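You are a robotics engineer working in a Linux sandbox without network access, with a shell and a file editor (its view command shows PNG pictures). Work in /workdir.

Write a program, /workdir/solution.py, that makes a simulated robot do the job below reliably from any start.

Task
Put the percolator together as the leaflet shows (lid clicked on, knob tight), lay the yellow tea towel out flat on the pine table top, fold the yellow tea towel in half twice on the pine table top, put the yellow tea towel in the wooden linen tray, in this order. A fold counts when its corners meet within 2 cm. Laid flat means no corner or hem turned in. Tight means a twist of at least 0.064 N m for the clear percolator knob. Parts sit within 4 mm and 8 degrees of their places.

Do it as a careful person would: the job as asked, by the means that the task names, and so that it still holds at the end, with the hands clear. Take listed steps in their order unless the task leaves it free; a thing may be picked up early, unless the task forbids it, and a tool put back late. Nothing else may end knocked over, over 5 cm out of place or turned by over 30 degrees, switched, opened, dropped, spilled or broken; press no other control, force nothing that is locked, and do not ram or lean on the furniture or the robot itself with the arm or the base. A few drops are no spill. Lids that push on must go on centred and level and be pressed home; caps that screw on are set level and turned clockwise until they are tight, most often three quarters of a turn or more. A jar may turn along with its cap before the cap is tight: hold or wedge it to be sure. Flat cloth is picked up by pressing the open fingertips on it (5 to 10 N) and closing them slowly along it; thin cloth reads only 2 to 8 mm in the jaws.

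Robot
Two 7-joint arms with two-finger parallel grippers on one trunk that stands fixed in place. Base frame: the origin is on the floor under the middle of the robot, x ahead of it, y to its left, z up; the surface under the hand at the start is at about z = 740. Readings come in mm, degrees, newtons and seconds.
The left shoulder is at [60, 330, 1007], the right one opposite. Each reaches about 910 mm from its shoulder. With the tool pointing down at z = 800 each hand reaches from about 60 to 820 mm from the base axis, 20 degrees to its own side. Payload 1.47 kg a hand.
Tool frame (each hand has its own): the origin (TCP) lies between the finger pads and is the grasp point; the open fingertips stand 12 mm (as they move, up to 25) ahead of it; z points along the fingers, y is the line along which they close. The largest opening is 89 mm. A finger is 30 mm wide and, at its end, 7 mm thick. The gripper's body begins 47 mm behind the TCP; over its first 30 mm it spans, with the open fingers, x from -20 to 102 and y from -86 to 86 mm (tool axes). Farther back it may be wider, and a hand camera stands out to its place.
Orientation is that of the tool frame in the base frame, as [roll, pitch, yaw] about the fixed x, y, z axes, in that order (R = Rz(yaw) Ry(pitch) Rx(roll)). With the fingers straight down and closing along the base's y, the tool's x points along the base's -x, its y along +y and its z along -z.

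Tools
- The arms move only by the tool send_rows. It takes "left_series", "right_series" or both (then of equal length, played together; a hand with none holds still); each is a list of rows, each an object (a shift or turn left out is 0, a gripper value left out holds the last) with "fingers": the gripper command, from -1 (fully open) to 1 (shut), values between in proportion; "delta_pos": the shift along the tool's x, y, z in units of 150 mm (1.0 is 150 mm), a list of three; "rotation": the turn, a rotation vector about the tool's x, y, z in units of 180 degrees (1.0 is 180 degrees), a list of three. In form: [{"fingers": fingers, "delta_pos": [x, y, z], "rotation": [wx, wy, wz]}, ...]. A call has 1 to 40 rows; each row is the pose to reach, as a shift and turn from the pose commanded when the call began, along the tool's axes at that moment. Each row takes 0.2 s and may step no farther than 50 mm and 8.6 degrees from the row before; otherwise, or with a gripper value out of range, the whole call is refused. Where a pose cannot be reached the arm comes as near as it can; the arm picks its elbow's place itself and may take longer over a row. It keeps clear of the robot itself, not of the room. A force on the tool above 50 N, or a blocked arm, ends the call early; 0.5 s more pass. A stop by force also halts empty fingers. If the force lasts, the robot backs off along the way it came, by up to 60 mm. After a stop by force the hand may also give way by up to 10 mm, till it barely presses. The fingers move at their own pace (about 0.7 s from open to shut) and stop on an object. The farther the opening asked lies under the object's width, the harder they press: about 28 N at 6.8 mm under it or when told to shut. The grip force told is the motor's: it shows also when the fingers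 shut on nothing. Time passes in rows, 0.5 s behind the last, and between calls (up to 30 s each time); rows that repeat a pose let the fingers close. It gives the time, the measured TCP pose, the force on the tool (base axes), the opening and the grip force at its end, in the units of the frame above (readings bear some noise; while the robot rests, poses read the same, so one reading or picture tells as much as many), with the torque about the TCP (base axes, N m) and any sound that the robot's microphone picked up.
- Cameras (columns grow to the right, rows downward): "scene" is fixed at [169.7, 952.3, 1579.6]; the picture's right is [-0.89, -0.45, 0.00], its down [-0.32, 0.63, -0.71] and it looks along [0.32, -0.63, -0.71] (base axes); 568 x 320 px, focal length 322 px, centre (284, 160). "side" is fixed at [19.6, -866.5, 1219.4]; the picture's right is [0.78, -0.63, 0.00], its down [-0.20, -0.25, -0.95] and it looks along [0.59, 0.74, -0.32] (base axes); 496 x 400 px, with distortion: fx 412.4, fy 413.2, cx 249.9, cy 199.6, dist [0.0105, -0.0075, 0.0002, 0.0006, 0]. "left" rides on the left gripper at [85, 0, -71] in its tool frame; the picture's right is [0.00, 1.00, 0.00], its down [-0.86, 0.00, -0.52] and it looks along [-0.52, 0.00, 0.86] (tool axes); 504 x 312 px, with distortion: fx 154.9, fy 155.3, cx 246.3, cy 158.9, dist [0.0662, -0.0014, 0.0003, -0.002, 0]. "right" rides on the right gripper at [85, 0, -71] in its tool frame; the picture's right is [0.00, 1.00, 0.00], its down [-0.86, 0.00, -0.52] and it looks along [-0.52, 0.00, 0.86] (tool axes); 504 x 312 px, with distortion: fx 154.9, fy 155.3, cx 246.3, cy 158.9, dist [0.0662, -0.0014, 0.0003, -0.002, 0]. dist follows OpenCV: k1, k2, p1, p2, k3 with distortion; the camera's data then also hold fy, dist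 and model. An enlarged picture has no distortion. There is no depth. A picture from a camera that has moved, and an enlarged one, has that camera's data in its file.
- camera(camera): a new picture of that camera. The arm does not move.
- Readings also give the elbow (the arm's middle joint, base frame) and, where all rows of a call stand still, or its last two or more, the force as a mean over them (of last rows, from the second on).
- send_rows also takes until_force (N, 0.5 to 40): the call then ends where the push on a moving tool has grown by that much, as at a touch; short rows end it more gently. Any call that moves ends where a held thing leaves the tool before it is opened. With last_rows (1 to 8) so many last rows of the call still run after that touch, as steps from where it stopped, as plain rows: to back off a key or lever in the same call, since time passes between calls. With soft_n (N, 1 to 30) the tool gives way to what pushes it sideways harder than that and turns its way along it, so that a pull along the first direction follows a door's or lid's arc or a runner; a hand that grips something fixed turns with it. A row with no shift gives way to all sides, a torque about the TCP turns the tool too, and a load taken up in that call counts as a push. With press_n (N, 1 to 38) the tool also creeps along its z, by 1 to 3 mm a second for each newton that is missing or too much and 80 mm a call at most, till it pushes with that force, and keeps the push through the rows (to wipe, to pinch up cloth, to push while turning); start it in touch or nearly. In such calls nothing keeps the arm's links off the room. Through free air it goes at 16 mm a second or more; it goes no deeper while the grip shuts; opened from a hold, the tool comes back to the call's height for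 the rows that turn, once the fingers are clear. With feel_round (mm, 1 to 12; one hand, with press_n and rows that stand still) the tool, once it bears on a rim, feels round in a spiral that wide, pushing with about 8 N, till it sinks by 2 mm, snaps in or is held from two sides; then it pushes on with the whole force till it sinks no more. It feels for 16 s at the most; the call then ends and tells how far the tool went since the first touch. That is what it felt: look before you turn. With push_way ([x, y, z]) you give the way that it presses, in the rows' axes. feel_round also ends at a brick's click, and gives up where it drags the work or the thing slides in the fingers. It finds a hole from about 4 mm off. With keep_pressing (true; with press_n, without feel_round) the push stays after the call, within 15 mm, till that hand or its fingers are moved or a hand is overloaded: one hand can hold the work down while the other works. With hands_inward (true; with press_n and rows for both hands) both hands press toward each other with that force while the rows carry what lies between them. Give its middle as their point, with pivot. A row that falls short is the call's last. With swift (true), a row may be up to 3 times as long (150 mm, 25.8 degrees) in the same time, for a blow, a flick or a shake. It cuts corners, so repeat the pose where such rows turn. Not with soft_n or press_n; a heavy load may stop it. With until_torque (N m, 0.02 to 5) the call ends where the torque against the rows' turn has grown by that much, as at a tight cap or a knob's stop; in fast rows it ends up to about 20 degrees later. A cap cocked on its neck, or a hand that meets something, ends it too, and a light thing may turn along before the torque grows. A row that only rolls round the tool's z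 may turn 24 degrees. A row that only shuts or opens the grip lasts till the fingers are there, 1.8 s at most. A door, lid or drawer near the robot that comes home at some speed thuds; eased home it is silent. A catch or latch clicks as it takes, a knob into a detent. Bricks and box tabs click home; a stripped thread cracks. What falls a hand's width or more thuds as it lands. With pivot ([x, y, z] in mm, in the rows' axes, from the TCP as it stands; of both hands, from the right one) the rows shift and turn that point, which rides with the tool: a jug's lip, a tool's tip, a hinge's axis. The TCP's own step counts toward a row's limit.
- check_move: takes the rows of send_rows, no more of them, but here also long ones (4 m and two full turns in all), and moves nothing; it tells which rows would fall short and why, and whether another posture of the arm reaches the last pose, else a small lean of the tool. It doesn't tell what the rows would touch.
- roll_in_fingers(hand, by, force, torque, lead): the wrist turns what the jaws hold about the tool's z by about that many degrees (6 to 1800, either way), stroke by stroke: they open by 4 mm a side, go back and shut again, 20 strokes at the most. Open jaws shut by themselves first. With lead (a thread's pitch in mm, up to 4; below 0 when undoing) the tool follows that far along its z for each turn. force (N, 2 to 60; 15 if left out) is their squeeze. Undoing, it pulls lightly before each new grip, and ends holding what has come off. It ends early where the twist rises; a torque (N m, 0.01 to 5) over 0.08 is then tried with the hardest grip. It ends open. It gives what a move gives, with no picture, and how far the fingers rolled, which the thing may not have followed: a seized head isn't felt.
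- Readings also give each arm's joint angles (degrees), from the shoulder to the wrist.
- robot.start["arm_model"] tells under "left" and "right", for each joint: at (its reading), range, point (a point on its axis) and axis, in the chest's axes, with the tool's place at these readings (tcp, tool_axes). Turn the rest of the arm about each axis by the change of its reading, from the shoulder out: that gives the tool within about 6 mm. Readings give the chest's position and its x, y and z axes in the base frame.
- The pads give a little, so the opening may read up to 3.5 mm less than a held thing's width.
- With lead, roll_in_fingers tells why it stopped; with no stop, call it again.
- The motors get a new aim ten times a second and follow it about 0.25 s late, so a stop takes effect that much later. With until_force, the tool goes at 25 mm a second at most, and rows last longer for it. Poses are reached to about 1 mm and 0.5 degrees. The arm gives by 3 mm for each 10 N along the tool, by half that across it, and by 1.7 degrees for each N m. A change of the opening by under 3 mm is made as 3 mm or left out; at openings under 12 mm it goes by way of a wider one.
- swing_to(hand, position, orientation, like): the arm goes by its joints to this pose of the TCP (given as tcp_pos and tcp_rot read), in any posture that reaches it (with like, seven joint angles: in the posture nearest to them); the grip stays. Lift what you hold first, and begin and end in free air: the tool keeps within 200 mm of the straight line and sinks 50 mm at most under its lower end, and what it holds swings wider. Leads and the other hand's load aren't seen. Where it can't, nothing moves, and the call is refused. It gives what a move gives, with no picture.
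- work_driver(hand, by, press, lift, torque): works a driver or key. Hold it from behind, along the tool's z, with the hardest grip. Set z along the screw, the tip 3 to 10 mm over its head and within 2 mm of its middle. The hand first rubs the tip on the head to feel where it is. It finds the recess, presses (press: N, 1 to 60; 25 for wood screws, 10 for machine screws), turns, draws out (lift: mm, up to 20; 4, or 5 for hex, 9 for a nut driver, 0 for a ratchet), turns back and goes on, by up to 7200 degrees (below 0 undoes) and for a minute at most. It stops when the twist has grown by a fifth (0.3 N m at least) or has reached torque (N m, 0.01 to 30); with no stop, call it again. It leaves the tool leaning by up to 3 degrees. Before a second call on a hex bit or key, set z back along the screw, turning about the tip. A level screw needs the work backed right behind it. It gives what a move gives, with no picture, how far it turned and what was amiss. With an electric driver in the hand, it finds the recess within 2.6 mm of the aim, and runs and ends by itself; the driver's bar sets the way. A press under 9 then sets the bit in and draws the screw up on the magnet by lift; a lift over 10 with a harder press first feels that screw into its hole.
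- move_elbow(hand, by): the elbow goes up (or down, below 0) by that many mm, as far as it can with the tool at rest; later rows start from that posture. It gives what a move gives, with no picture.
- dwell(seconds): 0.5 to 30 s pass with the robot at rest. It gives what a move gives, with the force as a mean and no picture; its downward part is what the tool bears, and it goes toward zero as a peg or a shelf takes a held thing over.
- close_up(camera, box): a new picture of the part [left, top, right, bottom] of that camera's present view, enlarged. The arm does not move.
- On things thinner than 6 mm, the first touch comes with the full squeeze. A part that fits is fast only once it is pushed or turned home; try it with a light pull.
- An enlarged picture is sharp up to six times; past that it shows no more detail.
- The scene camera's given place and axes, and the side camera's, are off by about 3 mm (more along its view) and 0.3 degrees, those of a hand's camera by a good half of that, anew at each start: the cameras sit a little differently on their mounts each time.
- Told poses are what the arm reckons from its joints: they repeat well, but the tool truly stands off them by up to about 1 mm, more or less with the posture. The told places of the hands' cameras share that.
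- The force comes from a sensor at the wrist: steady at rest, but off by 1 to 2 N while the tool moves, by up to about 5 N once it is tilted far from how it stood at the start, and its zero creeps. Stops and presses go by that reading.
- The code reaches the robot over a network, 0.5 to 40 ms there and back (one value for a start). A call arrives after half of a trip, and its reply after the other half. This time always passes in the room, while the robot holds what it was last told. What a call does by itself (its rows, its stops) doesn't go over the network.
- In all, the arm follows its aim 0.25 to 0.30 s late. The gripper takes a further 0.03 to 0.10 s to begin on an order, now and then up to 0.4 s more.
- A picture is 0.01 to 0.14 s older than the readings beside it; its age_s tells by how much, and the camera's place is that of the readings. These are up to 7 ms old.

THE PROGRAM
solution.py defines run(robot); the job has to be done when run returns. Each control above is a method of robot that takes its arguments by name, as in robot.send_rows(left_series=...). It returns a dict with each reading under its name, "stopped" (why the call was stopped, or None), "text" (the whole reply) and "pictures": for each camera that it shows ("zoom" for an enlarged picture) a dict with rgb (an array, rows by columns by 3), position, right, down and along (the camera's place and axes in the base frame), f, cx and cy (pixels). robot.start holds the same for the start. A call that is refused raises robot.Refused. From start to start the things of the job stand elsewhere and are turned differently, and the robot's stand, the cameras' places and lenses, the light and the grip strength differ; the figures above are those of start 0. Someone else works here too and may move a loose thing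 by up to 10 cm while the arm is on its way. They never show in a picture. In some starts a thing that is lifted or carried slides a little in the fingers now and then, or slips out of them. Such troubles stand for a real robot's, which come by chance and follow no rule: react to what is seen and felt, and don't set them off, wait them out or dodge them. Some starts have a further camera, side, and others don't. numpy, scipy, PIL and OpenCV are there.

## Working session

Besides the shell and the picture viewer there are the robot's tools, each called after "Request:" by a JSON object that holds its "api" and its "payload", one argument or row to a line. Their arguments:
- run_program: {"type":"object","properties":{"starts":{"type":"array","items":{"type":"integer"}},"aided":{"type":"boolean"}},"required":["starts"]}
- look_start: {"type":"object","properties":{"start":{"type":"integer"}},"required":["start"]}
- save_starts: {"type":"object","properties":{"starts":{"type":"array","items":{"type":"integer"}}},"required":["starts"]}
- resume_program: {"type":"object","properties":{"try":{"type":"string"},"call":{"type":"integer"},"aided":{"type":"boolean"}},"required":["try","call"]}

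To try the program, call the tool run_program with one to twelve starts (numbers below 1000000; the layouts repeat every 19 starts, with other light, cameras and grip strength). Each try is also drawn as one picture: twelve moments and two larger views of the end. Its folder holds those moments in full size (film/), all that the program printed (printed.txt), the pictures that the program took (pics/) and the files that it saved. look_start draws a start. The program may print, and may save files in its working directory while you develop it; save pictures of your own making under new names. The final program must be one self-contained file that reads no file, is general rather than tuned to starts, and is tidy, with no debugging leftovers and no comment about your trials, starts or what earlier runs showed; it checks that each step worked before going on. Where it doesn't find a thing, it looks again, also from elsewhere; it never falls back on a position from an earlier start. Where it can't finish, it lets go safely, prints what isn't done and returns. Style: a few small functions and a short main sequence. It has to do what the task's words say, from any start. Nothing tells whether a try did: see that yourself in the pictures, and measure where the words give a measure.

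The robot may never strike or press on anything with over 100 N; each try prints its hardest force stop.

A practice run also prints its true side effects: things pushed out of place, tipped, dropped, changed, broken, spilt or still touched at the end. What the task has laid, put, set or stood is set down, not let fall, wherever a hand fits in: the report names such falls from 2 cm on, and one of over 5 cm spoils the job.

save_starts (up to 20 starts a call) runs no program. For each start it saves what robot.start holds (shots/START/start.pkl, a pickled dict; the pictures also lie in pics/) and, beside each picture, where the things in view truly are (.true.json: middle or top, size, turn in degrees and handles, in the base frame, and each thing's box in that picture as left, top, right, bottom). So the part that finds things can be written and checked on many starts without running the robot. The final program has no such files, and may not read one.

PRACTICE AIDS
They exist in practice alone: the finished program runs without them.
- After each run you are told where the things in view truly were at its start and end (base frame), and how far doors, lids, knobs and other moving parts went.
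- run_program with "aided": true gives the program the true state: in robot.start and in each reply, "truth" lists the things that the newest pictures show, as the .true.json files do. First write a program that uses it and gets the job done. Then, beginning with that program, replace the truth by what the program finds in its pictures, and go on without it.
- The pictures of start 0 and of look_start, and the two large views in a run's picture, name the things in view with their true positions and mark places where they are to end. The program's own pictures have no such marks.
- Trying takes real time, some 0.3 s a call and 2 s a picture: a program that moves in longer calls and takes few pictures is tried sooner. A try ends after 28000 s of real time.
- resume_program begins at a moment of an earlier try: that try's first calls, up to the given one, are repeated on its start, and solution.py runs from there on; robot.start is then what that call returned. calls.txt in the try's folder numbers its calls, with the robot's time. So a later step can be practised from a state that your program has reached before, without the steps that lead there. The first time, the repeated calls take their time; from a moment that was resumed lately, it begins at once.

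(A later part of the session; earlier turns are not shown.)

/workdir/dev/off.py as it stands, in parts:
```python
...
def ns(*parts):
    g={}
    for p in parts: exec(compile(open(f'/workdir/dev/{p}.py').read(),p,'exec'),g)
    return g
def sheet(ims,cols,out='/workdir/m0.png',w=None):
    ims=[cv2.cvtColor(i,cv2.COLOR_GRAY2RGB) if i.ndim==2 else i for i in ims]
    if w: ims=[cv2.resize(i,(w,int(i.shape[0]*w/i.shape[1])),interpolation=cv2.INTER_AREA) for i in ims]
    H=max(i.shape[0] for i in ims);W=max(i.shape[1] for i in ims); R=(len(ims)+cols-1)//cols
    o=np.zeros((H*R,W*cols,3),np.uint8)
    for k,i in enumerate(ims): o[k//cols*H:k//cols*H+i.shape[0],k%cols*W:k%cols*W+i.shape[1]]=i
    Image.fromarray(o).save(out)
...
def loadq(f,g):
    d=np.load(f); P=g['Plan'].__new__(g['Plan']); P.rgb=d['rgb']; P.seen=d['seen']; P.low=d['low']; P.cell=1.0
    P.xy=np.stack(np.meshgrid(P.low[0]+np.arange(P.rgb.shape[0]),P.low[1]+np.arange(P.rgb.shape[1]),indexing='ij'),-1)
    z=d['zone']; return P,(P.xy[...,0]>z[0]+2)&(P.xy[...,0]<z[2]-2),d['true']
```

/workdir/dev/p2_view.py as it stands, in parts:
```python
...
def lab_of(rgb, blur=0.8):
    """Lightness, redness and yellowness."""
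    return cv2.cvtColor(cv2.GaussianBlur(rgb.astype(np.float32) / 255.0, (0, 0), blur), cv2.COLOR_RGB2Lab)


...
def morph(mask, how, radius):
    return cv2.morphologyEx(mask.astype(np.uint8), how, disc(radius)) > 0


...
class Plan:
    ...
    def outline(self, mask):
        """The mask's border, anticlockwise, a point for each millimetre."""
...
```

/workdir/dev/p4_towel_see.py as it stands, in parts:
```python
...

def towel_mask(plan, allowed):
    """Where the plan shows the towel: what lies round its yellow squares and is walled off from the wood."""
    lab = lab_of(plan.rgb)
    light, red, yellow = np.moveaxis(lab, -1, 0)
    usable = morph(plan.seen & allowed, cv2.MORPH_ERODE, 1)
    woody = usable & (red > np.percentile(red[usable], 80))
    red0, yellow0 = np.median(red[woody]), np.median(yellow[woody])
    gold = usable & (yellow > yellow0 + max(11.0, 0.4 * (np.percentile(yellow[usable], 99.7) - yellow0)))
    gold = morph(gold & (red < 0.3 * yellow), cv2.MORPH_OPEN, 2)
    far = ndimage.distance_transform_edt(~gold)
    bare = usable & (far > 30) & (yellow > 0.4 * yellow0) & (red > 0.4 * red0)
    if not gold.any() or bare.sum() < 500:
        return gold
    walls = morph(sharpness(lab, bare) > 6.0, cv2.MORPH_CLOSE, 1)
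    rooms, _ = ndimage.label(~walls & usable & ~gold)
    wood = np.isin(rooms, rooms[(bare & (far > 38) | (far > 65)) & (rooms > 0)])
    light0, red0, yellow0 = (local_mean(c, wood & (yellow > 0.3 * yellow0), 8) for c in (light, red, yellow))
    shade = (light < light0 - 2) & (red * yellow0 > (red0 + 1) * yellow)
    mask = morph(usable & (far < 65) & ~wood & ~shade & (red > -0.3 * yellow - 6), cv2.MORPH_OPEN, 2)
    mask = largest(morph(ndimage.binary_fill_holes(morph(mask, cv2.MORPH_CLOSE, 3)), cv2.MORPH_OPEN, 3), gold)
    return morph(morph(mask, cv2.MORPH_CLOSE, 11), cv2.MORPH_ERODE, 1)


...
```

Request:
{"api": "run_program", "payload": {
  "starts": [0,2,4,5,12,13,14,15],
  "aided": true
}}

```text
start 0: the program ran to its end; ended at 592 s after 308 calls; force stops 0; side effects: none; picture: runs/075_start0/film.png
truly, at the start (base frame, mm): percolator pot middle [642.0, 453.0, 802.0], turned -110.0 degrees; pump stem middle [478.0, 328.0, 808.0], turned -87.0 degrees; grounds basket middle [470.0, 421.0, 764.0], turned -87.0 degrees; spreader plate middle [367.0, 337.0, 750.0], turned -87.0 degrees; percolator lid middle [365.0, 462.0, 756.0], turned -87.0 degrees; clear percolator knob middle [468.0, 510.0, 758.0], turned -87.0 degrees; yellow tea towel middle [495.0, 66.0, 764.0], its own corners [[411.0, -12.0, 741.0], [472.0, 118.0, 741.0], [432.0, 136.0, 741.0], [576.0, -43.0, 741.0]], 21% lying open; pine table top top [670.0, 98.0, 740.0], turned 90.0 degrees; linen box top [506.0, -154.0, 746.0], turned -92.0 degrees; wooden linen tray middle [506.0, -154.0, 762.0], turned -92.0 degrees; draining tray middle [415.0, 415.0, 746.0], turned -87.0 degrees; percolator leaflet middle [770.0, 98.0, 873.0], turned -90.0 degrees
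truly, at the end (base frame, mm): percolator pot middle [642.0, 453.0, 802.0], turned -110.0 degrees; pump stem middle [478.0, 328.0, 808.0], turned -87.0 degrees; grounds basket middle [470.0, 421.0, 764.0], turned -87.0 degrees; spreader plate middle [367.0, 337.0, 750.0], turned -87.0 degrees; percolator lid middle [365.0, 462.0, 756.0], turned -87.0 degrees; clear percolator knob middle [468.0, 510.0, 758.0], turned -87.0 degrees; yellow tea towel middle [470.0, 39.0, 750.0], its own corners [[409.0, 13.0, 783.0], [386.0, 195.0, 745.0], [387.0, 198.0, 741.0], [433.0, -30.0, 788.0]], 29% lying open; pine table top top [670.0, 98.0, 740.0], turned 90.0 degrees; linen box top [508.0, -156.0, 746.0], turned -93.0 degrees; draining tray middle [415.0, 415.0, 746.0], turned -87.0 degrees; ginger tin middle [435.0, -635.0, 778.0], turned -95.0 degrees; nutmeg tin middle [515.0, -635.0, 778.0], turned -84.0 degrees; paprika tin middle [440.0, -730.0, 778.0], turned -86.0 degrees

start 2: the program ran to its end; ended at 579 s after 291 calls; force stops 0; side effects: none; picture: runs/075_start2/film.png
truly, at the start (base frame, mm): percolator pot middle [570.0, 303.0, 802.0], turned 85.0 degrees; pump stem middle [438.0, 140.0, 808.0], turned -85.0 degrees; grounds basket middle [427.0, 232.0, 764.0], turned -85.0 degrees; spreader plate middle [327.0, 146.0, 750.0], turned -85.0 degrees; percolator lid middle [321.0, 271.0, 756.0], turned -85.0 degrees; clear percolator knob middle [423.0, 321.0, 758.0], turned -85.0 degrees; yellow tea towel middle [436.0, -98.0, 770.0], its own corners [[349.0, -153.0, 741.0], [428.0, -42.0, 741.0], [373.0, -4.0, 741.0], [545.0, -186.0, 781.0]], 19% lying open; pine table top top [620.0, -52.0, 740.0], turned 90.0 degrees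; linen box top [427.0, -305.0, 746.0], turned -66.0 degrees; draining tray middle [373.0, 225.0, 746.0], turned -85.0 degrees; wooden linen tray middle [427.0, -305.0, 762.0], turned -66.0 degrees
truly, at the end (base frame, mm): percolator pot middle [570.0, 303.0, 802.0], turned 85.0 degrees; pump stem middle [438.0, 140.0, 808.0], turned -85.0 degrees; grounds basket middle [427.0, 232.0, 764.0], turned -85.0 degrees; spreader plate middle [327.0, 146.0, 750.0], turned -85.0 degrees; percolator lid middle [321.0, 271.0, 756.0], turned -85.0 degrees; clear percolator knob middle [423.0, 321.0, 758.0], turned -85.0 degrees; yellow tea towel middle [441.0, -116.0, 750.0], its own corners [[278.0, -248.0, 743.0], [302.0, 29.0, 741.0], [624.0, 35.0, 756.0], [580.0, -164.0, 761.0]], 49% lying open; pine table top top [620.0, -52.0, 740.0], turned 90.0 degrees; linen box top [434.0, -309.0, 746.0], turned -68.0 degrees; wooden linen tray middle [434.0, -309.0, 762.0], turned -68.0 degrees; draining tray middle [373.0, 225.0, 746.0], turned -85.0 degrees; nylon bearing ring middle [555.0, 605.0, 744.0], turned -90.0 degrees; swivel spout middle [650.0, 505.0, 792.0], turned -90.0 degrees

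start 4: the program ran to its end; ended at 585 s after 291 calls; force stops 0; side effects: none; picture: runs/075_start4/film.png
truly, at the start (base frame, mm): percolator pot middle [597.0, 314.0, 802.0], turned -53.0 degrees; pump stem middle [441.0, 218.0, 808.0], turned -92.0 degrees; grounds basket middle [442.0, 311.0, 764.0], turned -92.0 degrees; spreader plate middle [332.0, 237.0, 750.0], turned -92.0 degrees; percolator lid middle [341.0, 362.0, 756.0], turned -92.0 degrees; clear percolator knob middle [448.0, 400.0, 758.0], turned -92.0 degrees; yellow tea towel middle [431.0, -59.0, 765.0], its own corners [[345.0, -129.0, 741.0], [420.0, 2.0, 741.0], [378.0, 32.0, 744.0], [528.0, -143.0, 741.0]], 20% lying open; pine table top top [670.0, -2.0, 740.0], turned 90.0 degrees; linen box top [485.0, -324.0, 746.0], turned -85.0 degrees; wooden linen tray middle [485.0, -324.0, 762.0], turned -85.0 degrees; draining tray middle [387.0, 310.0, 746.0], turned -92.0 degrees; percolator leaflet middle [766.0, -23.0, 873.0], turned -91.0 degrees
truly, at the end (base frame, mm): percolator pot middle [597.0, 314.0, 802.0], turned -53.0 degrees; pump stem middle [441.0, 218.0, 808.0], turned -92.0 degrees; grounds basket middle [442.0, 311.0, 764.0], turned -92.0 degrees; spreader plate middle [332.0, 237.0, 750.0], turned -92.0 degrees; percolator lid middle [341.0, 362.0, 756.0], turned -92.0 degrees; clear percolator knob middle [448.0, 400.0, 758.0], turned -92.0 degrees; yellow tea towel middle [457.0, -83.0, 745.0], its own corners [[631.0, -163.0, 741.0], [626.0, 101.0, 741.0], [292.0, 104.0, 741.0], [315.0, -200.0, 763.0]], 73% lying open; pine table top top [670.0, -2.0, 740.0], turned 90.0 degrees; linen box top [481.0, -322.0, 746.0], turned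 -85.0 degrees; draining tray middle [387.0, 310.0, 746.0], turned -92.0 degrees; wooden linen tray middle [481.0, -322.0, 762.0], turned -85.0 degrees; ginger tin middle [435.0, -735.0, 778.0], turned -95.0 degrees

start 5: the program ran to its end; ended at 569 s after 306 calls; force stops 0; side effects: none; picture: runs/075_start5/film.png
truly, at the start (base frame, mm): percolator pot middle [557.0, 432.0, 802.0], turned 156.0 degrees; pump stem middle [402.0, 332.0, 808.0], turned -88.0 degrees; grounds basket middle [396.0, 425.0, 764.0], turned -88.0 degrees; spreader plate middle [291.0, 343.0, 750.0], turned -88.0 degrees; percolator lid middle [291.0, 468.0, 756.0], turned -88.0 degrees; clear percolator knob middle [395.0, 514.0, 758.0], turned -88.0 degrees; yellow tea towel middle [452.0, 87.0, 769.0], its own corners [[370.0, 15.0, 741.0], [440.0, 128.0, 741.0], [395.0, 168.0, 741.0], [536.0, 1.0, 741.0]], 19% lying open; pine table top top [620.0, 98.0, 740.0], turned 90.0 degrees; linen box top [436.0, -236.0, 746.0], turned -94.0 degrees; percolator leaflet middle [714.0, 105.0, 873.0], turned -89.0 degrees; draining tray middle [341.0, 420.0, 746.0], turned -88.0 degrees; wooden linen tray middle [436.0, -236.0, 762.0], turned -94.0 degrees; swivel spout middle [650.0, 655.0, 792.0], turned -90.0 degrees
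truly, at the end (base frame, mm): percolator pot middle [557.0, 432.0, 802.0], turned 156.0 degrees; pump stem middle [402.0, 332.0, 808.0], turned -88.0 degrees; grounds basket middle [396.0, 425.0, 764.0], turned -88.0 degrees; spreader plate middle [291.0, 343.0, 750.0], turned -88.0 degrees; percolator lid middle [291.0, 468.0, 756.0], turned -88.0 degrees; clear percolator knob middle [395.0, 514.0, 758.0], turned -88.0 degrees; yellow tea towel middle [446.0, 45.0, 745.0], its own corners [[606.0, -135.0, 757.0], [563.0, 167.0, 742.0], [283.0, 248.0, 741.0], [295.0, -108.0, 741.0]], 80% lying open; pine table top top [620.0, 98.0, 740.0], turned 90.0 degrees; linen box top [441.0, -234.0, 746.0], turned -94.0 degrees; draining tray middle [341.0, 420.0, 746.0], turned -88.0 degrees; ginger tin middle [385.0, -635.0, 778.0], turned -95.0 degrees; nutmeg tin middle [465.0, -635.0, 778.0], turned -84.0 degrees; wooden linen tray middle [441.0, -234.0, 762.0], turned -94.0 degrees; moving label middle [605.0, -615.0, 815.0], turned -90.0 degrees; paprika tin middle [390.0, -730.0, 778.0], turned -86.0 degrees; oregano tin middle [470.0, -730.0, 778.0], turned -93.0 degrees

start 12: the program ran to its end; ended at 571 s after 296 calls; force stops 0; side effects: none; picture: runs/075_start12/film.png
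truly, at the start (base frame, mm): percolator pot middle [561.0, 339.0, 802.0], turned -48.0 degrees; pump stem middle [406.0, 251.0, 808.0], turned -87.0 degrees; grounds basket middle [399.0, 343.0, 764.0], turned -87.0 degrees; spreader plate middle [296.0, 260.0, 750.0], turned -87.0 degrees; percolator lid middle [293.0, 385.0, 756.0], turned -87.0 degrees; clear percolator knob middle [397.0, 432.0, 758.0], turned -87.0 degrees; yellow tea towel middle [452.0, -18.0, 765.0], its own corners [[366.0, -88.0, 741.0], [435.0, 27.0, 743.0], [410.0, 65.0, 742.0], [537.0, -123.0, 741.0]], 21% lying open; pine table top top [620.0, -2.0, 740.0], turned 90.0 degrees; linen box top [452.0, -253.0, 746.0], turned -83.0 degrees; wooden linen tray middle [452.0, -253.0, 762.0], turned -83.0 degrees; draining tray middle [344.0, 338.0, 746.0], turned -87.0 degrees; percolator leaflet middle [720.0, -2.0, 873.0], turned -90.0 degrees
truly, at the end (base frame, mm): percolator pot middle [561.0, 339.0, 802.0], turned -48.0 degrees; pump stem middle [406.0, 251.0, 808.0], turned -87.0 degrees; grounds basket middle [399.0, 343.0, 764.0], turned -87.0 degrees; spreader plate middle [296.0, 260.0, 750.0], turned -87.0 degrees; percolator lid middle [293.0, 385.0, 756.0], turned -87.0 degrees; clear percolator knob middle [397.0, 432.0, 758.0], turned -87.0 degrees; yellow tea towel middle [433.0, -18.0, 745.0], its own corners [[606.0, 116.0, 747.0], [600.0, -104.0, 764.0], [274.0, -161.0, 741.0], [284.0, 173.0, 750.0]], 66% lying open; pine table top top [620.0, -2.0, 740.0], turned 90.0 degrees; linen box top [450.0, -251.0, 746.0], turned -82.0 degrees; draining tray middle [344.0, 338.0, 746.0], turned -87.0 degrees; wooden linen tray middle [450.0, -251.0, 762.0], turned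 -82.0 degrees; ginger tin middle [385.0, -735.0, 778.0], turned -95.0 degrees; nutmeg tin middle [465.0, -735.0, 778.0], turned -84.0 degrees; swivel spout middle [650.0, 555.0, 792.0], turned -90.0 degrees

start 13: the program ran to its end; ended at 509 s after 253 calls; force stops 0; side effects: none; picture: runs/075_start13/film.png
truly, at the start (base frame, mm): percolator pot middle [539.0, 284.0, 802.0], turned 103.0 degrees; pump stem middle [396.0, 270.0, 808.0], turned -95.0 degrees; grounds basket middle [401.0, 363.0, 764.0], turned -95.0 degrees; spreader plate middle [288.0, 294.0, 750.0], turned -95.0 degrees; percolator lid middle [302.0, 418.0, 756.0], turned -95.0 degrees; clear percolator knob middle [412.0, 451.0, 758.0], turned -95.0 degrees; yellow tea towel middle [446.0, 49.0, 768.0], its own corners [[354.0, -13.0, 741.0], [435.0, 108.0, 741.0], [387.0, 149.0, 741.0], [505.0, -71.0, 741.0]], 21% lying open; pine table top top [620.0, 48.0, 740.0], turned 90.0 degrees; linen box top [421.0, -290.0, 746.0], turned -97.0 degrees; wooden linen tray middle [421.0, -290.0, 762.0], turned -97.0 degrees; percolator leaflet middle [720.0, 48.0, 873.0], turned -90.0 degrees; draining tray middle [346.0, 364.0, 746.0], turned -95.0 degrees
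truly, at the end (base frame, mm): percolator pot middle [539.0, 284.0, 802.0], turned 103.0 degrees; pump stem middle [396.0, 270.0, 808.0], turned -95.0 degrees; grounds basket middle [401.0, 363.0, 764.0], turned -95.0 degrees; spreader plate middle [288.0, 294.0, 750.0], turned -95.0 degrees; percolator lid middle [302.0, 418.0, 756.0], turned -95.0 degrees; clear percolator knob middle [412.0, 451.0, 758.0], turned -95.0 degrees; yellow tea towel middle [416.0, -298.0, 750.0], its own corners [[527.0, -228.0, 749.0], [526.0, -229.0, 748.0], [523.0, -219.0, 747.0], [523.0, -229.0, 763.0]], 26% lying open; pine table top top [620.0, 48.0, 740.0], turned 90.0 degrees; linen box top [423.0, -292.0, 746.0], turned -96.0 degrees; draining tray middle [346.0, 364.0, 746.0], turned -95.0 degrees; wooden linen tray middle [423.0, -292.0, 762.0], turned -96.0 degrees; ginger tin middle [385.0, -685.0, 778.0], turned -95.0 degrees; nutmeg tin middle [465.0, -685.0, 778.0], turned -84.0 degrees; moving label middle [605.0, -665.0, 815.0], turned -90.0 degrees

start 14: the program ran to its end; ended at 586 s after 295 calls; force stops 0; side effects: none; picture: runs/075_start14/film.png
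truly, at the start (base frame, mm): percolator pot middle [592.0, 458.0, 802.0], turned -95.0 degrees; pump stem middle [425.0, 320.0, 808.0], turned -97.0 degrees; grounds basket middle [433.0, 412.0, 764.0], turned -97.0 degrees; spreader plate middle [318.0, 348.0, 750.0], turned -97.0 degrees; percolator lid middle [336.0, 471.0, 756.0], turned -97.0 degrees; clear percolator knob middle [447.0, 500.0, 758.0], turned -97.0 degrees; yellow tea towel middle [423.0, 42.0, 767.0], its own corners [[333.0, -22.0, 741.0], [399.0, 74.0, 741.0], [370.0, 124.0, 741.0], [503.0, -60.0, 741.0]], 20% lying open; pine table top top [620.0, 98.0, 740.0], turned 90.0 degrees; linen box top [430.0, -255.0, 746.0], turned -97.0 degrees; percolator leaflet middle [670.0, 143.0, 873.0], turned -80.0 degrees; wooden linen tray middle [430.0, -255.0, 762.0], turned -97.0 degrees; draining tray middle [378.0, 416.0, 746.0], turned -97.0 degrees
truly, at the end (base frame, mm): percolator pot middle [592.0, 458.0, 802.0], turned -95.0 degrees; pump stem middle [425.0, 320.0, 808.0], turned -97.0 degrees; grounds basket middle [433.0, 412.0, 764.0], turned -97.0 degrees; spreader plate middle [318.0, 348.0, 750.0], turned -97.0 degrees; percolator lid middle [336.0, 471.0, 756.0], turned -97.0 degrees; clear percolator knob middle [447.0, 500.0, 758.0], turned -97.0 degrees; yellow tea towel middle [446.0, -4.0, 746.0], its own corners [[378.0, -133.0, 744.0], [238.0, 142.0, 741.0], [553.0, 221.0, 741.0], [562.0, -144.0, 761.0]], 75% lying open; pine table top top [620.0, 98.0, 740.0], turned 90.0 degrees; linen box top [430.0, -254.0, 746.0], turned -97.0 degrees; draining tray middle [378.0, 416.0, 746.0], turned -97.0 degrees; ginger tin middle [385.0, -635.0, 778.0], turned -95.0 degrees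; nutmeg tin middle [465.0, -635.0, 778.0], turned -84.0 degrees; wooden linen tray middle [430.0, -254.0, 762.0], turned -97.0 degrees; moving label middle [605.0, -615.0, 815.0], turned -90.0 degrees; paprika tin middle [390.0, -730.0, 778.0], turned -86.0 degrees; oregano tin middle [470.0, -730.0, 778.0], turned -93.0 degrees

start 15: the program ran to its end; ended at 432 s after 218 calls; force stops 0; side effects: none; picture: runs/075_start15/film.png
truly, at the start (base frame, mm): percolator pot middle [606.0, 266.0, 802.0], turned 86.0 degrees; pump stem middle [476.0, 191.0, 808.0], turned -81.0 degrees; grounds basket middle [458.0, 283.0, 764.0], turned -81.0 degrees; spreader plate middle [365.0, 188.0, 750.0], turned -81.0 degrees; percolator lid middle [349.0, 312.0, 756.0], turned -81.0 degrees; clear percolator knob middle [447.0, 371.0, 758.0], turned -81.0 degrees; yellow tea towel middle [463.0, -31.0, 768.0], its own corners [[381.0, -100.0, 741.0], [449.0, 25.0, 741.0], [402.0, 39.0, 741.0], [544.0, -154.0, 741.0]], 23% lying open; pine table top top [670.0, -2.0, 740.0], turned 90.0 degrees; linen box top [463.0, -290.0, 746.0], turned -79.0 degrees; draining tray middle [405.0, 271.0, 746.0], turned -81.0 degrees; wooden linen tray middle [463.0, -290.0, 762.0], turned -79.0 degrees
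truly, at the end (base frame, mm): percolator pot middle [606.0, 266.0, 802.0], turned 86.0 degrees; pump stem middle [476.0, 191.0, 808.0], turned -81.0 degrees; grounds basket middle [458.0, 283.0, 764.0], turned -81.0 degrees; spreader plate middle [365.0, 188.0, 750.0], turned -81.0 degrees; percolator lid middle [349.0, 312.0, 756.0], turned -81.0 degrees; clear percolator knob middle [447.0, 371.0, 758.0], turned -81.0 degrees; yellow tea towel middle [454.0, -300.0, 751.0], its own corners [[551.0, -201.0, 763.0], [500.0, -184.0, 747.0], [530.0, -204.0, 747.0], [544.0, -201.0, 747.0]], 28% lying open; pine table top top [670.0, -2.0, 740.0], turned 90.0 degrees; linen box top [464.0, -291.0, 746.0], turned -78.0 degrees; wooden linen tray middle [464.0, -291.0, 762.0], turned -78.0 degrees; draining tray middle [405.0, 271.0, 746.0], turned -81.0 degrees; ginger tin middle [435.0, -735.0, 778.0], turned -95.0 degrees
```

```bash
cd /workdir && ./ev.py 075 230
```

```text
== 0 ZONE [264. -314. 676. 276.] [0 -1 1] 75 |1  0.216 r4.5 |2  0.35 TRAIL 308 0 l3.5 W413/2.4/3.8 |3  0.528 [1.02 -0.18 -0.54] l2.4 r2.4 W411/2.4/2.4 |4  0.934 [1.17 0.82] l2.4 r2.1 W406/2.4/2.1 |5  1.015 [1.15 1.15] <0 [4 -2 4 0] 2 6 5> FOLD1 l2.4 r2.4 half{0,-3 -2,-3} SHORT ['r' [438 106 820] [516 136 777 -270 0 0]] ['row 11: the arm is stretched; short by 10 mm and 2 degrees'] TROUBLE could not be carried on |6  0.396 [0.87 -0.03 -0.22] r2.4 |7  0.486 [0.16] TRAIL 383 0 l2.4 W488/2.4/2.4 |8  0.573 [1.05 0.47 0.28] l2.4 r2.4 W406/2.4/2.4 |9  0.873 [1.13 0.89] <0 [7 -47 -16 -41] 5 31 16> l2.1 r7.3 W399/2.1/2.1 |10  1.006 [1.18 1.04] <0 [6 -4 0 -0] 6 5 6> FOLD1 l2.4 r2.4 half{-2,-3 -3,-6} SHORT ['r' [439 106 820] [516 136 777 -270 0 0]] ['row 11: the arm is stretched; short by 9 mm and 2 degrees']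 TROUBLE could not be carried on |11  0.402 [0.96 -0.12 -0.12]
== 12 ZONE [214. -390. 642. 200.] [0 -0 0] 101 |1  0.217 r8.4 |2  0.425 TRAIL 369 0 l3.6 W492/3.6/3.2 |3  0.537 [1.06 0.62 0.14] l8.4 r2.4 W414/2.8/2.8 |4  0.997 [1.17 1.14] <0 [0 0 -3 -6] 3 7 6> FOLD1 l7.1 r2.4 half{-5,-2 2,1} SHORT ['r' [450 129 796] [465 133 777 -270 0 0]] ['row 16: the arm is stretched; short by 15 mm and 4 degrees'] TROUBLE could not be carried on SHORT ['r' [448 125 865] [330 -450 1080 -70 0 0]] ['ow 1: joint 3 at its end 1 is at the shoulder; short by 20 mm and 0 degrees'] |5  0.284 r2.4 |6  0.297 TRAIL 224 -0 TROUBLE trails too short |7  0.258 r0.0 ! not in the hand |8  0.266 r2.8 |9  0.411 [-0.67] TRAIL 398 0 l2.8 W499/2.8/2.8 |10  0.568 [0.92 0.9 0.82] l8.0 r2.0 W343/3.2/2.0 |11  0.928 [1.13 0.82]
== 13 ZONE [216. -394. 644. 129] [-1 -0 -0] 102 |1  0.218 r1.5 |2  0.385 TRAIL 427 0 l1.5 W501/1.5/1.5 |3  0.568 [1.06] l2.3 r2.3 W400/2.3/2.3 |4  0.994 [1.14] <0 [5 -0 -15 1] 4 9 8> l2.3 r2.3 W416/2.3/2.3 |5  1.015 [1.16 1.01] <0 [2 -3 5 0] 1 5 3> FOLD1 l2.3 r2.3 half{0,-3 1,-2} |6  0.263 folded<23>{0,-3,2 -4,-2,3 -12,-16,11} <3 [-0 -1 -4 10] 2 7 11> smoothed<17>{0,-2,2 -3,0,3 -10,-6,13} |7  0.264 <3 [-0 -1 -2 8] 2 3 4> AWAY LIFT 4 4 |8  0.261 in<19>{9,4,1 8,5,2 10,1,16} <3 [5 -6 -5 8] 5 3 6> DONE 476
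== 14 ZONE [214. -314. 605. 276.] [-0 -1 0] 98 |1  0.21 r3.2 |2  0.384 TRAIL 332 1 l2.0 W472/2.0/3.2 |3  0.546 [1.04 0.55 0.53] l2.4 r2.4 W408/2.4/2.4 |4  0.957 [1.17 0.99] <0 [4 8 -14. -29] 8 14 9> l2.4 r2.4 W414/2.4/2.4 |5  1.014 [1.16 1.12] <0 [2 -0 6 -1] 2 7 9> FOLD1 l2.4 r2.4 half{4,-4 -2,-1} SHORT ['r' [450 132 796] [466 136 777 -270 0 0]] ['row 16: joint 3 at its end 1 is at the shoulder; short by 16 mm and 4 degree'] TROUBLE could not be carried on SHORT ['r' [445 128 873] [330 -450 1080 -70 0 0]] ['ow 1: joint 3 at its end 1 is at the shoulder; short by 10 mm and 0 degrees'] |6  0.28 r8.0 |7  0.307 TRAIL 290 0 l3.6 W407/3.2/2.0 |8  0.227 [-0.52 -0.61] r12.8 |9  0.242 TRAIL 284 0 l2.0 W423/2.0/4.0 |10  0.486 [0.61 0.37 -0.07] l8.0 r5.6 W368/2.4/2.8 |11  0.912 [1.13]
== 15 ZONE [264. -438. 678. 112] [0 -0 -1] 76 |1  0.231 r2.8 |2  0.449 [0.81 0.09] TRAIL 399 0 l2.5 W499/2.5/2.8 |3  0.563 [1.04 0.66] l8.8 r2.5 W416/9.5/2.5 |4  1.009 [1.17 1.15] <0 [4 0 -4 0] 3 7 7> FOLD1 l2.5 r2.5 half{-1,-1 4,4} |5  0.257 folded<16>{0,8,0 -1,-1,1 -9,10,8} <3 [0 -6 -2 3] 5 6 9> smoothed<24>{0,14,0 -2,-1,1 -7,22,3} |6  0.261 <3 [7 -7 1 2] 5 7 9> AWAY LIFT 3 6 |7  0.281 in<57>{26,26,0 26,40,0 27,47,16} <3 [26 -12 0 29. ] 11 27 35> DONE 400
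== 2 ZONE [214. -492. 644. 86.] [1 -1 -1] 102 |1  0.21 r5.1 |2  0.411 TRAIL 419 0 l10.4 W499/7.2/2.5 |3  0.572 [1.03 0.67] l3.6 r2.9 W391/3.6/2.9 |4  0.297 r2.5 |5  0.276 TRAIL 243 0 TROUBLE trails too short |6  0.266 r2.9 |7  0.371 [0.26 0.1] TRAIL 399 0 l2.9 W499/2.9/2.5 |8  0.463 [0.78 0.52 0.47] l4.0 r4.4 W310/4.0/4.4 |9  0.283 [-0.06] r2.9 |10  0.325 TRAIL 396 -0 l3.6 W487/3.6/2.9 |11  0.486 [0.97 0.26 0.07] l3.2 r6.8 W402/3.2/6.5 |12  0.299
== 4 ZONE [264. -414. 670 176. ] [-0 -0 -0] 76 |1  0.201 r3.5 |2  0.416 TRAIL 336 -0 l3.5 W476/3.5/3.2 |3  0.577 [0.98] l2.6 r2.6 W421/2.6/2.6 |4  0.89 [1.18 0.81] l2.6 r2.9 W406/2.6/2.6 |5  0.997 [1.17 1.12] <0 [2 -6 -1 -0] 2 6 6> FOLD1 l2.6 r3.8 half{0,-5 0,-3} SHORT ['r' [458 96 812] [516 115 777 -270 0 0]] ['row 12: the arm is stretched; short by 3 mm and 1 degrees'] TROUBLE could not be carried on |6  0.457 [1.02 1.0 0.33] r3.2 |7  0.403 TRAIL 310 0 l2.6 W418/2.6/2.9 |8  0.655 [0.93 0.65 0.27] l6.4 r3.5 W343/1.6/3.5 |9  0.728 [1.04 0.96] l2.6 r3.5 W364/2.6/3.2 |10  0.812 [1.07 0.72] l2.9 r3.2 W374/2.6/3.2 |11  0.916 [1.1 1.08]
== 5 ZONE [216. -310. 644. 280.] [-0 -0. -0] 95 |1  0.193 r4.4 |2  0.491 TRAIL 367 0 l2.9 W472/2.9/3.2 |3  0.559 [1.01 0.58] l2.9 r2.5 W416/2.9/2.5 |4  0.89 [1.17 0.89] <0 [4 -31 -7 -48] 9 17 11> l2.5 r4.4 W410/2.5/2.5 |5  1.013 [1.17 1.14] <0 [3 -0. 2 0] 1 5 6> FOLD1 l2.5 r2.5 half{0,-5 -1,-2} SHORT ['r' [444 130 799] [468 136 777 -270 0 0]] ['row 15: joint 3 at its end 1 is at the shoulder; short by 9 mm and 2 degrees'] TROUBLE could not be carried on SHORT ['r' [443 129 839] [444 130 859 -260 -34 -5]] ['ow 2: joint 3 at its end 1 is at the shoulder; short by 20 mm and 0 degrees'] SHORT ['r' [441 127 868] [330 -450 1080 -70 0 0]] ['ow 1: joint 3 at its end 1 is at the shoulder; short by 11 mm and 0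 degrees'] |6  0.289 r2.1 |7  0.285 TRAIL 349 -0 l8.0 W402/5.1/1.5 |8  0.326 [0.95 0.58 -0.02] l4.0 r4.4 W435/2.9/2.5 |9  0.671 [1.05 0.04] r0.0 ! not in the hand |10  0.669 [0.99 -0.01] l2.9 r4.4 W362/2.9/2.5 |11  0.98 [1.16 0.9 0.81]
```

```bash
cd /workdir && ./ev.py 075 310 2,13,15 >/dev/null; cat dev/kin.py | head -30
```

```text
import numpy as np,pickle
from scipy.spatial.transform import Rotation as Rot
S=pickle.load(open('/workdir/shots/0/start.pkl','rb'))
def fk(h,q,S=S):
    m=S['arm_model'][h]; R=np.eye(3); t=np.array(S['chest position'],float); pts=[];axs=[]
    for a,p,ax,qi in zip(m['at'],m['point'],m['axis'],q):
        p=np.array(p);ax=np.array(ax)/np.linalg.norm(ax)
        pts.append(R@p+t); axs.append(R@ax)
        Ri=Rot.from_rotvec(ax*np.radians(qi-a)).as_matrix()
        t=t+R@(p-Ri@p); R=R@Ri
    return R@np.array(m['tcp'])+t,R@np.array(m['tool_axes']).T,np.array(pts),np.array(axs)
def ik(h,p,R,q0,it=100,pref=None):
    q=np.array(q0,float); rg=np.array(S['arm_model'][h]['range'])
    for i in range(it):
        t,Rt,pts,axs=fk(h,q)
        e=np.r_[(np.array(p)-t)/300,Rot.from_matrix(R@Rt.T).as_rotvec()]
        J=np.vstack([np.cross(axs,t-pts).T/300,axs.T])
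        Ji=J.T@np.linalg.inv(J@J.T+1e-3*np.eye(6))
        dq=Ji@e
        if pref is not None: dq+=(np.eye(7)-Ji@J)@np.radians(np.array(pref)-q)*np.array([0,0,1,0,1,0,0])@(np.eye(7)-Ji@J)*0.3
        dq*=min(1,0.3/max(1e-9,np.abs(dq).max()))
        q=np.clip(q+np.degrees(dq),rg[:,0],rg[:,1])
    return q,np.linalg.norm(e[:3])*300,np.degrees(np.linalg.norm(e[3:]))
```

View /workdir/m0.png

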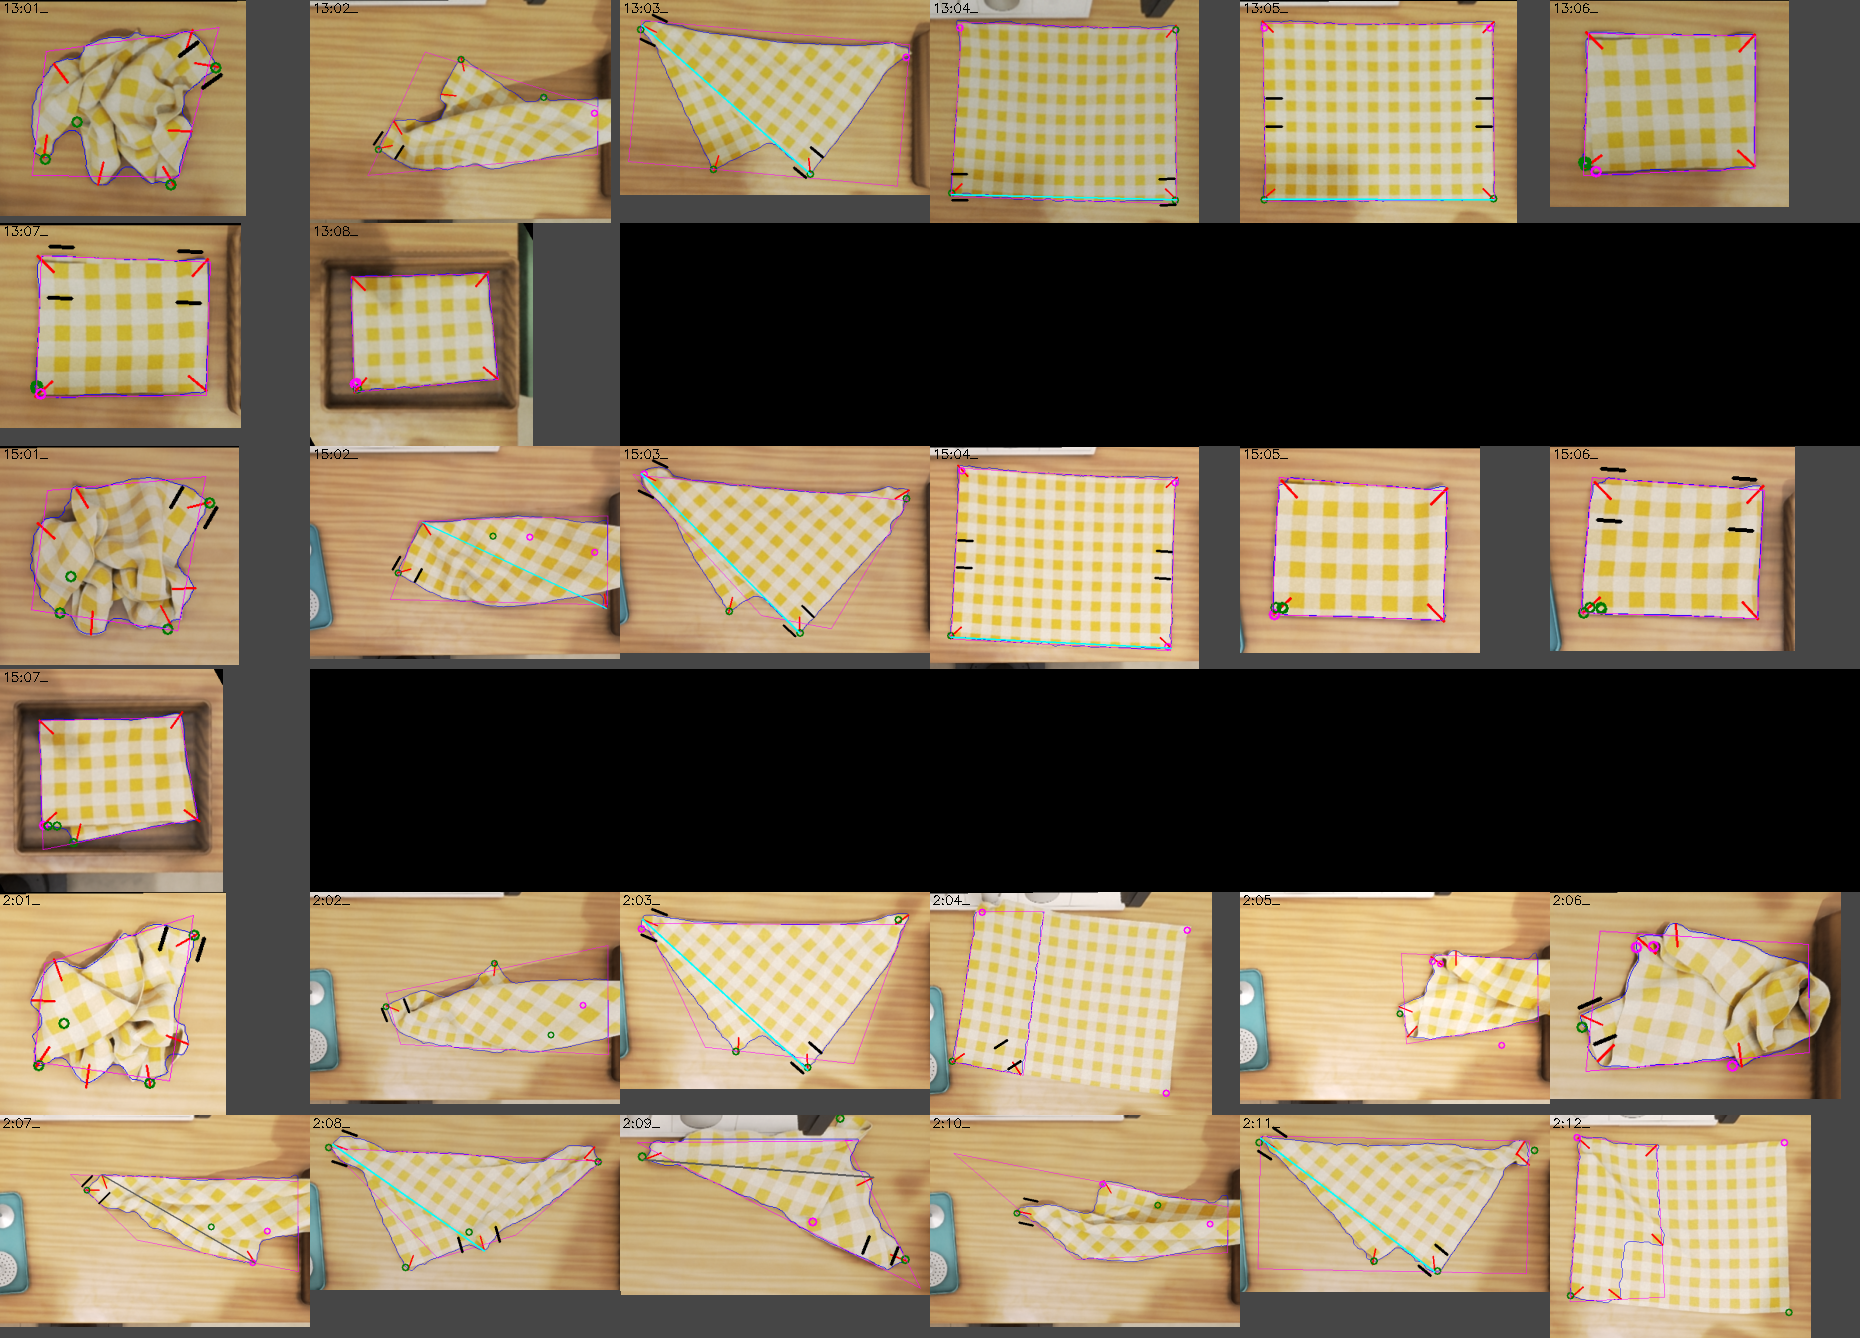

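```bash
cd /workdir && cat dev/t10.py && python3 - <<'EOF'
import numpy as np, solution as s, cv2
for f in ('runs/075_start2/q04_.npz','runs/075_start2/q12_.npz','runs/075_start13/q05_.npz'):
    d=np.load(f); lab=s.lab_of(d['rgb']); H,W=lab.shape[:2]
    print(f,H,W,d['low'],d['zone'])
    for name,(r,c) in dict(L=(H//2,W-90),M=(H//2,W//2),R=(H//2,100)).items():
        p=lab[r-30:r+30,c-30:c+30].reshape(-1,3); o=np.argsort(p[:,2]); n=len(o)
        print(' ',name,'white',p[o[:n//10]].mean(0),'gold',p[o[-n//10:]].mean(0))
    print('  wood',[lab[r-8:r+8,c-8:c+8].mean((0,1)) for r,c in ((10,10),(10,W//2),(10,W-10),(H//2,10),(H//2,W-10))])
from PIL import Image
EOF
```

```text
import sys; sys.path.insert(0,'/workdir/dev')
from off import *
from multiprocessing import Pool
g=ns('p0_head','p1_arms','p2_view','p4_towel_see'); g['log']=lambda *a:0
for a in sys.argv[2:]: exec(a,g)
def one(f):
    P,al,tr=loadq(f,g); out=[]
    try: S=g['Sight'](P,al)
    except Exception as e: return [('fail',f,0,None)]
    def crop(c,tag):
        im=P.rgb.copy(); q=np.clip((S.outline-P.low).round().astype(int)[::2],0,np.array(im.shape[:2])-1); im[q[:,0],q[:,1]]=(0,0,255)
        i,j=(c[:2]-P.low).astype(int); cv2.circle(im,(int(j),int(i)),2,(255,0,0),1)
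        im=cv2.resize(cv2.copyMakeBorder(im,50,50,50,50,0)[i:i+100,j:j+100][::-1,::-1],(186,186),interpolation=cv2.INTER_CUBIC); cv2.putText(im,f[5:].replace('_start',':').replace('/q',':')[:9]+tag,(2,12),0,0.42,(0,0,0),1); return im
    for c in tr:
        if c[2]>760 or not S.at(al&P.seen,c[:2]) or (c[:2]<P.low+5).any() or (c[:2]>P.low+P.seen.shape-5).any(): continue
        d=-cv2.pointPolygonTest(S.outline.astype(np.float32),c[:2].tolist(),True)
        out.append(('out',f,d,crop(c,' %d'%d) if d>9 else None))
    for t in S.tips:
        if t.angle<45 or t.angle>300: out.append(('spike',f,t.angle,crop(t.point,' a%d'%t.angle)))
    return out
fs=sorted(sum([glob.glob(x) for x in sys.argv[1].split()],[]))
R=sum(Pool(2).map(one,fs),[])
d=np.array([r[2] for r in R if r[0]=='out']); print(len(fs),'fail',[r[1] for r in R if r[0]=='fail'],'out>9',(d>9).sum(),'of',len(d),'median near',np.median(d[abs(d)<6]).round(2),'spikes',sum(r[0]=='spike' for r in R))
ims=[r[3] for r in R if r[3] is not None]
if ims: sheet(ims[-50:],10)
runs/075_start2/q04_.npz 446 565 [ 233. -441.] [ 214. -492.  644.   86.]
  L white [88.3  1.2  6.4] gold [79.9 -5.  58.2]
  M white [88.8  1.2  6.5] gold [81.1 -4.6 54.1]
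  R white [89.2  1.1  6.5] gold [81.5 -4.4 51.2]
  wood [array([66.7,  8.2, 33.1], dtype=float32), array([82.1,  3.1, 15.2], dtype=float32), array([63.7, 10.8, 34.8], dtype=float32), array([66.7,  8.1, 32.5], dtype=float32), array([ 64.4, -15.3,  -7.5], dtype=float32)]
runs/075_start2/q12_.npz 440 515 [ 223. -451.] [ 214. -492.  644.   86.]
  L white [89.3  1.3  6.4] gold [81.2 -4.9 56.5]
  M white [89.5  1.1  6.6] gold [81.7 -4.6 54.4]
  R white [89.5  1.2  6.5] gold [81.8 -4.4 51.1]
  wood [array([69.3,  6.5, 33.5], dtype=float32), array([83.1,  2.9, 15.9], dtype=float32), array([66.6,  8.9, 33.7], dtype=float32), array([63.4, 10.8, 31.7], dtype=float32), array([77.1,  2.6, 31.3], dtype=float32)]
runs/075_start13/q05_.npz 427 530 [ 228. -389.] [ 216.  -394.   644.   129.3]
  L white [82.7 -1.4  7.4] gold [74.  -5.7 65.1]
  M white [83.3 -1.1  7. ] gold [75.1 -6.3 63.8]
  R white [84.1 -1.1  6.8] gold [75.6 -6.6 61.7]
  wood [array([70.4,  1.9, 34.9], dtype=float32), array([73.9,  0.9, 26.8], dtype=float32), array([54.4, 11.1, 31.1], dtype=float32), array([58. ,  9.1, 34. ], dtype=float32), array([68. ,  3.3, 35.4], dtype=float32)]
```

```bash
cd /workdir && cat dev/off.py && cat > dev/t14.py <<'EOF'
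import sys; sys.path.insert(0,'/workdir/dev')
from off import *
g=ns('p0_head','p1_arms','p2_view','p4_towel_see'); g['log']=lambda *a:0
for f in sys.argv[1:]:
    P,al,tr=loadq(f,g); lab=g['lab_of'](P.rgb); L,red,yel=np.moveaxis(lab,-1,0); us=P.seen&al
    w=us&(red>np.percentile(red[us],80)); print(f[5:], 'red0,yel0',np.median(red[w]),np.median(yel[w]),'p99.7',np.percentile(yel[us],99.7), 'red at top',np.median(red[us&(yel>np.percentile(yel[us],99))]))
    im=np.hstack([P.rgb[...,::-1],cv2.applyColorMap(np.clip(yel*3.5,0,255).astype(np.uint8),cv2.COLORMAP_JET),cv2.applyColorMap(np.clip((yel-2*red)*3,0,255).astype(np.uint8),cv2.COLORMAP_JET)])[::-1]
cv2.imwrite('m0.png',im)
EOF
python3 dev/t14.py runs/075_start13/q05_.npz runs/075_start2/q03_.npz runs/075_start2/q12_.npz runs/075_start2/q04_.npz
```

```text
import sys,json,glob,pickle,numpy as np,cv2
from PIL import Image
sys.path.insert(0,'/workdir')
def loadpic(f):
    d=json.load(open(f[:-4]+'.json')); d['rgb']=np.array(Image.open(f).convert('RGB')); return d
def ns(*parts):
    g={}
    for p in parts: exec(compile(open(f'/workdir/dev/{p}.py').read(),p,'exec'),g)
    return g
def sheet(ims,cols,out='/workdir/m0.png',w=None):
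    ims=[cv2.cvtColor(i,cv2.COLOR_GRAY2RGB) if i.ndim==2 else i for i in ims]
    if w: ims=[cv2.resize(i,(w,int(i.shape[0]*w/i.shape[1])),interpolation=cv2.INTER_AREA) for i in ims]
    H=max(i.shape[0] for i in ims);W=max(i.shape[1] for i in ims); R=(len(ims)+cols-1)//cols
    o=np.zeros((H*R,W*cols,3),np.uint8)
    for k,i in enumerate(ims): o[k//cols*H:k//cols*H+i.shape[0],k%cols*W:k%cols*W+i.shape[1]]=i
    Image.fromarray(o).save(out)
def things(s):
    T={}
    for f in glob.glob(f'/workdir/shots/{s}/pics/*.true.json'):
        for t in json.load(open(f))['things']: T[t['name']]=t
    return T

def loadq(f,g):
    d=np.load(f); P=g['Plan'].__new__(g['Plan']); P.rgb=d['rgb']; P.seen=d['seen']; P.low=d['low']; P.cell=1.0
    P.xy=np.stack(np.meshgrid(P.low[0]+np.arange(P.rgb.shape[0]),P.low[1]+np.arange(P.rgb.shape[1]),indexing='ij'),-1)
    z=d['zone']; return P,(P.xy[...,0]>z[0]+2)&(P.xy[...,0]<z[2]-2),d['true']
075_start13/q05_.npz red0,yel0 8.46875 33.984375 p99.7 66.46875 red at top -5.015625
075_start2/q03_.npz red0,yel0 10.40625 33.09375 p99.7 59.1875 red at top -4.9375
075_start2/q12_.npz red0,yel0 6.5625 33.375 p99.7 62.181885 red at top -4.65625
075_start2/q04_.npz red0,yel0 6.5390625 32.796875 p99.7 60.953125 red at top -4.90625
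```

View /workdir/m0.png

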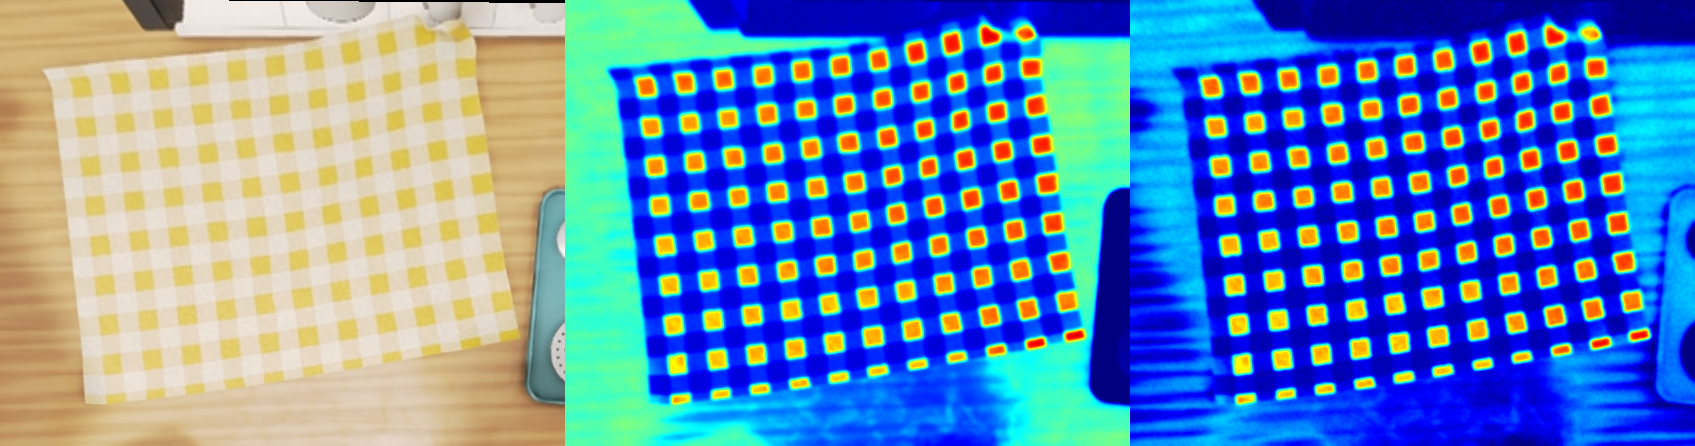

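```bash
cd /workdir && cat > dev/t15.py <<'EOF'
import sys; sys.path.insert(0,'/workdir/dev')
from off import *
src=open('/workdir/dev/p4_towel_see.py').read().replace("    return morph(morph(mask, cv2.MORPH_CLOSE, 11)","    DBG.update(locals())\n    return morph(morph(mask, cv2.MORPH_CLOSE, 11)")
g=ns('p0_head','p1_arms','p2_view'); g['DBG']={}; exec(src,g); g['log']=lambda *a:0; ims=[]
for f in sys.argv[1:]:
    P,al,tr=loadq(f,g); m=g['towel_mask'](P,al); D=g['DBG']; im=P.rgb.copy()
    im[D['wood']]=(150,60,0); im[D['walls']]=0; im[D['gold']]=(255,255,0); im[D['shade']&~D['wood']]=(0,0,255)
    q=np.clip((P.outline(m)-P.low).round().astype(int),0,np.array(im.shape[:2])-1); im[q[:,0],q[:,1]]=(255,0,255); ims.append(im[::-1,::-1])
sheet(ims,3)
EOF
python3 dev/t15.py runs/075_start2/q12_.npz runs/075_start2/q04_.npz runs/075_start13/q05_.npz
```

```text
(no output)
```

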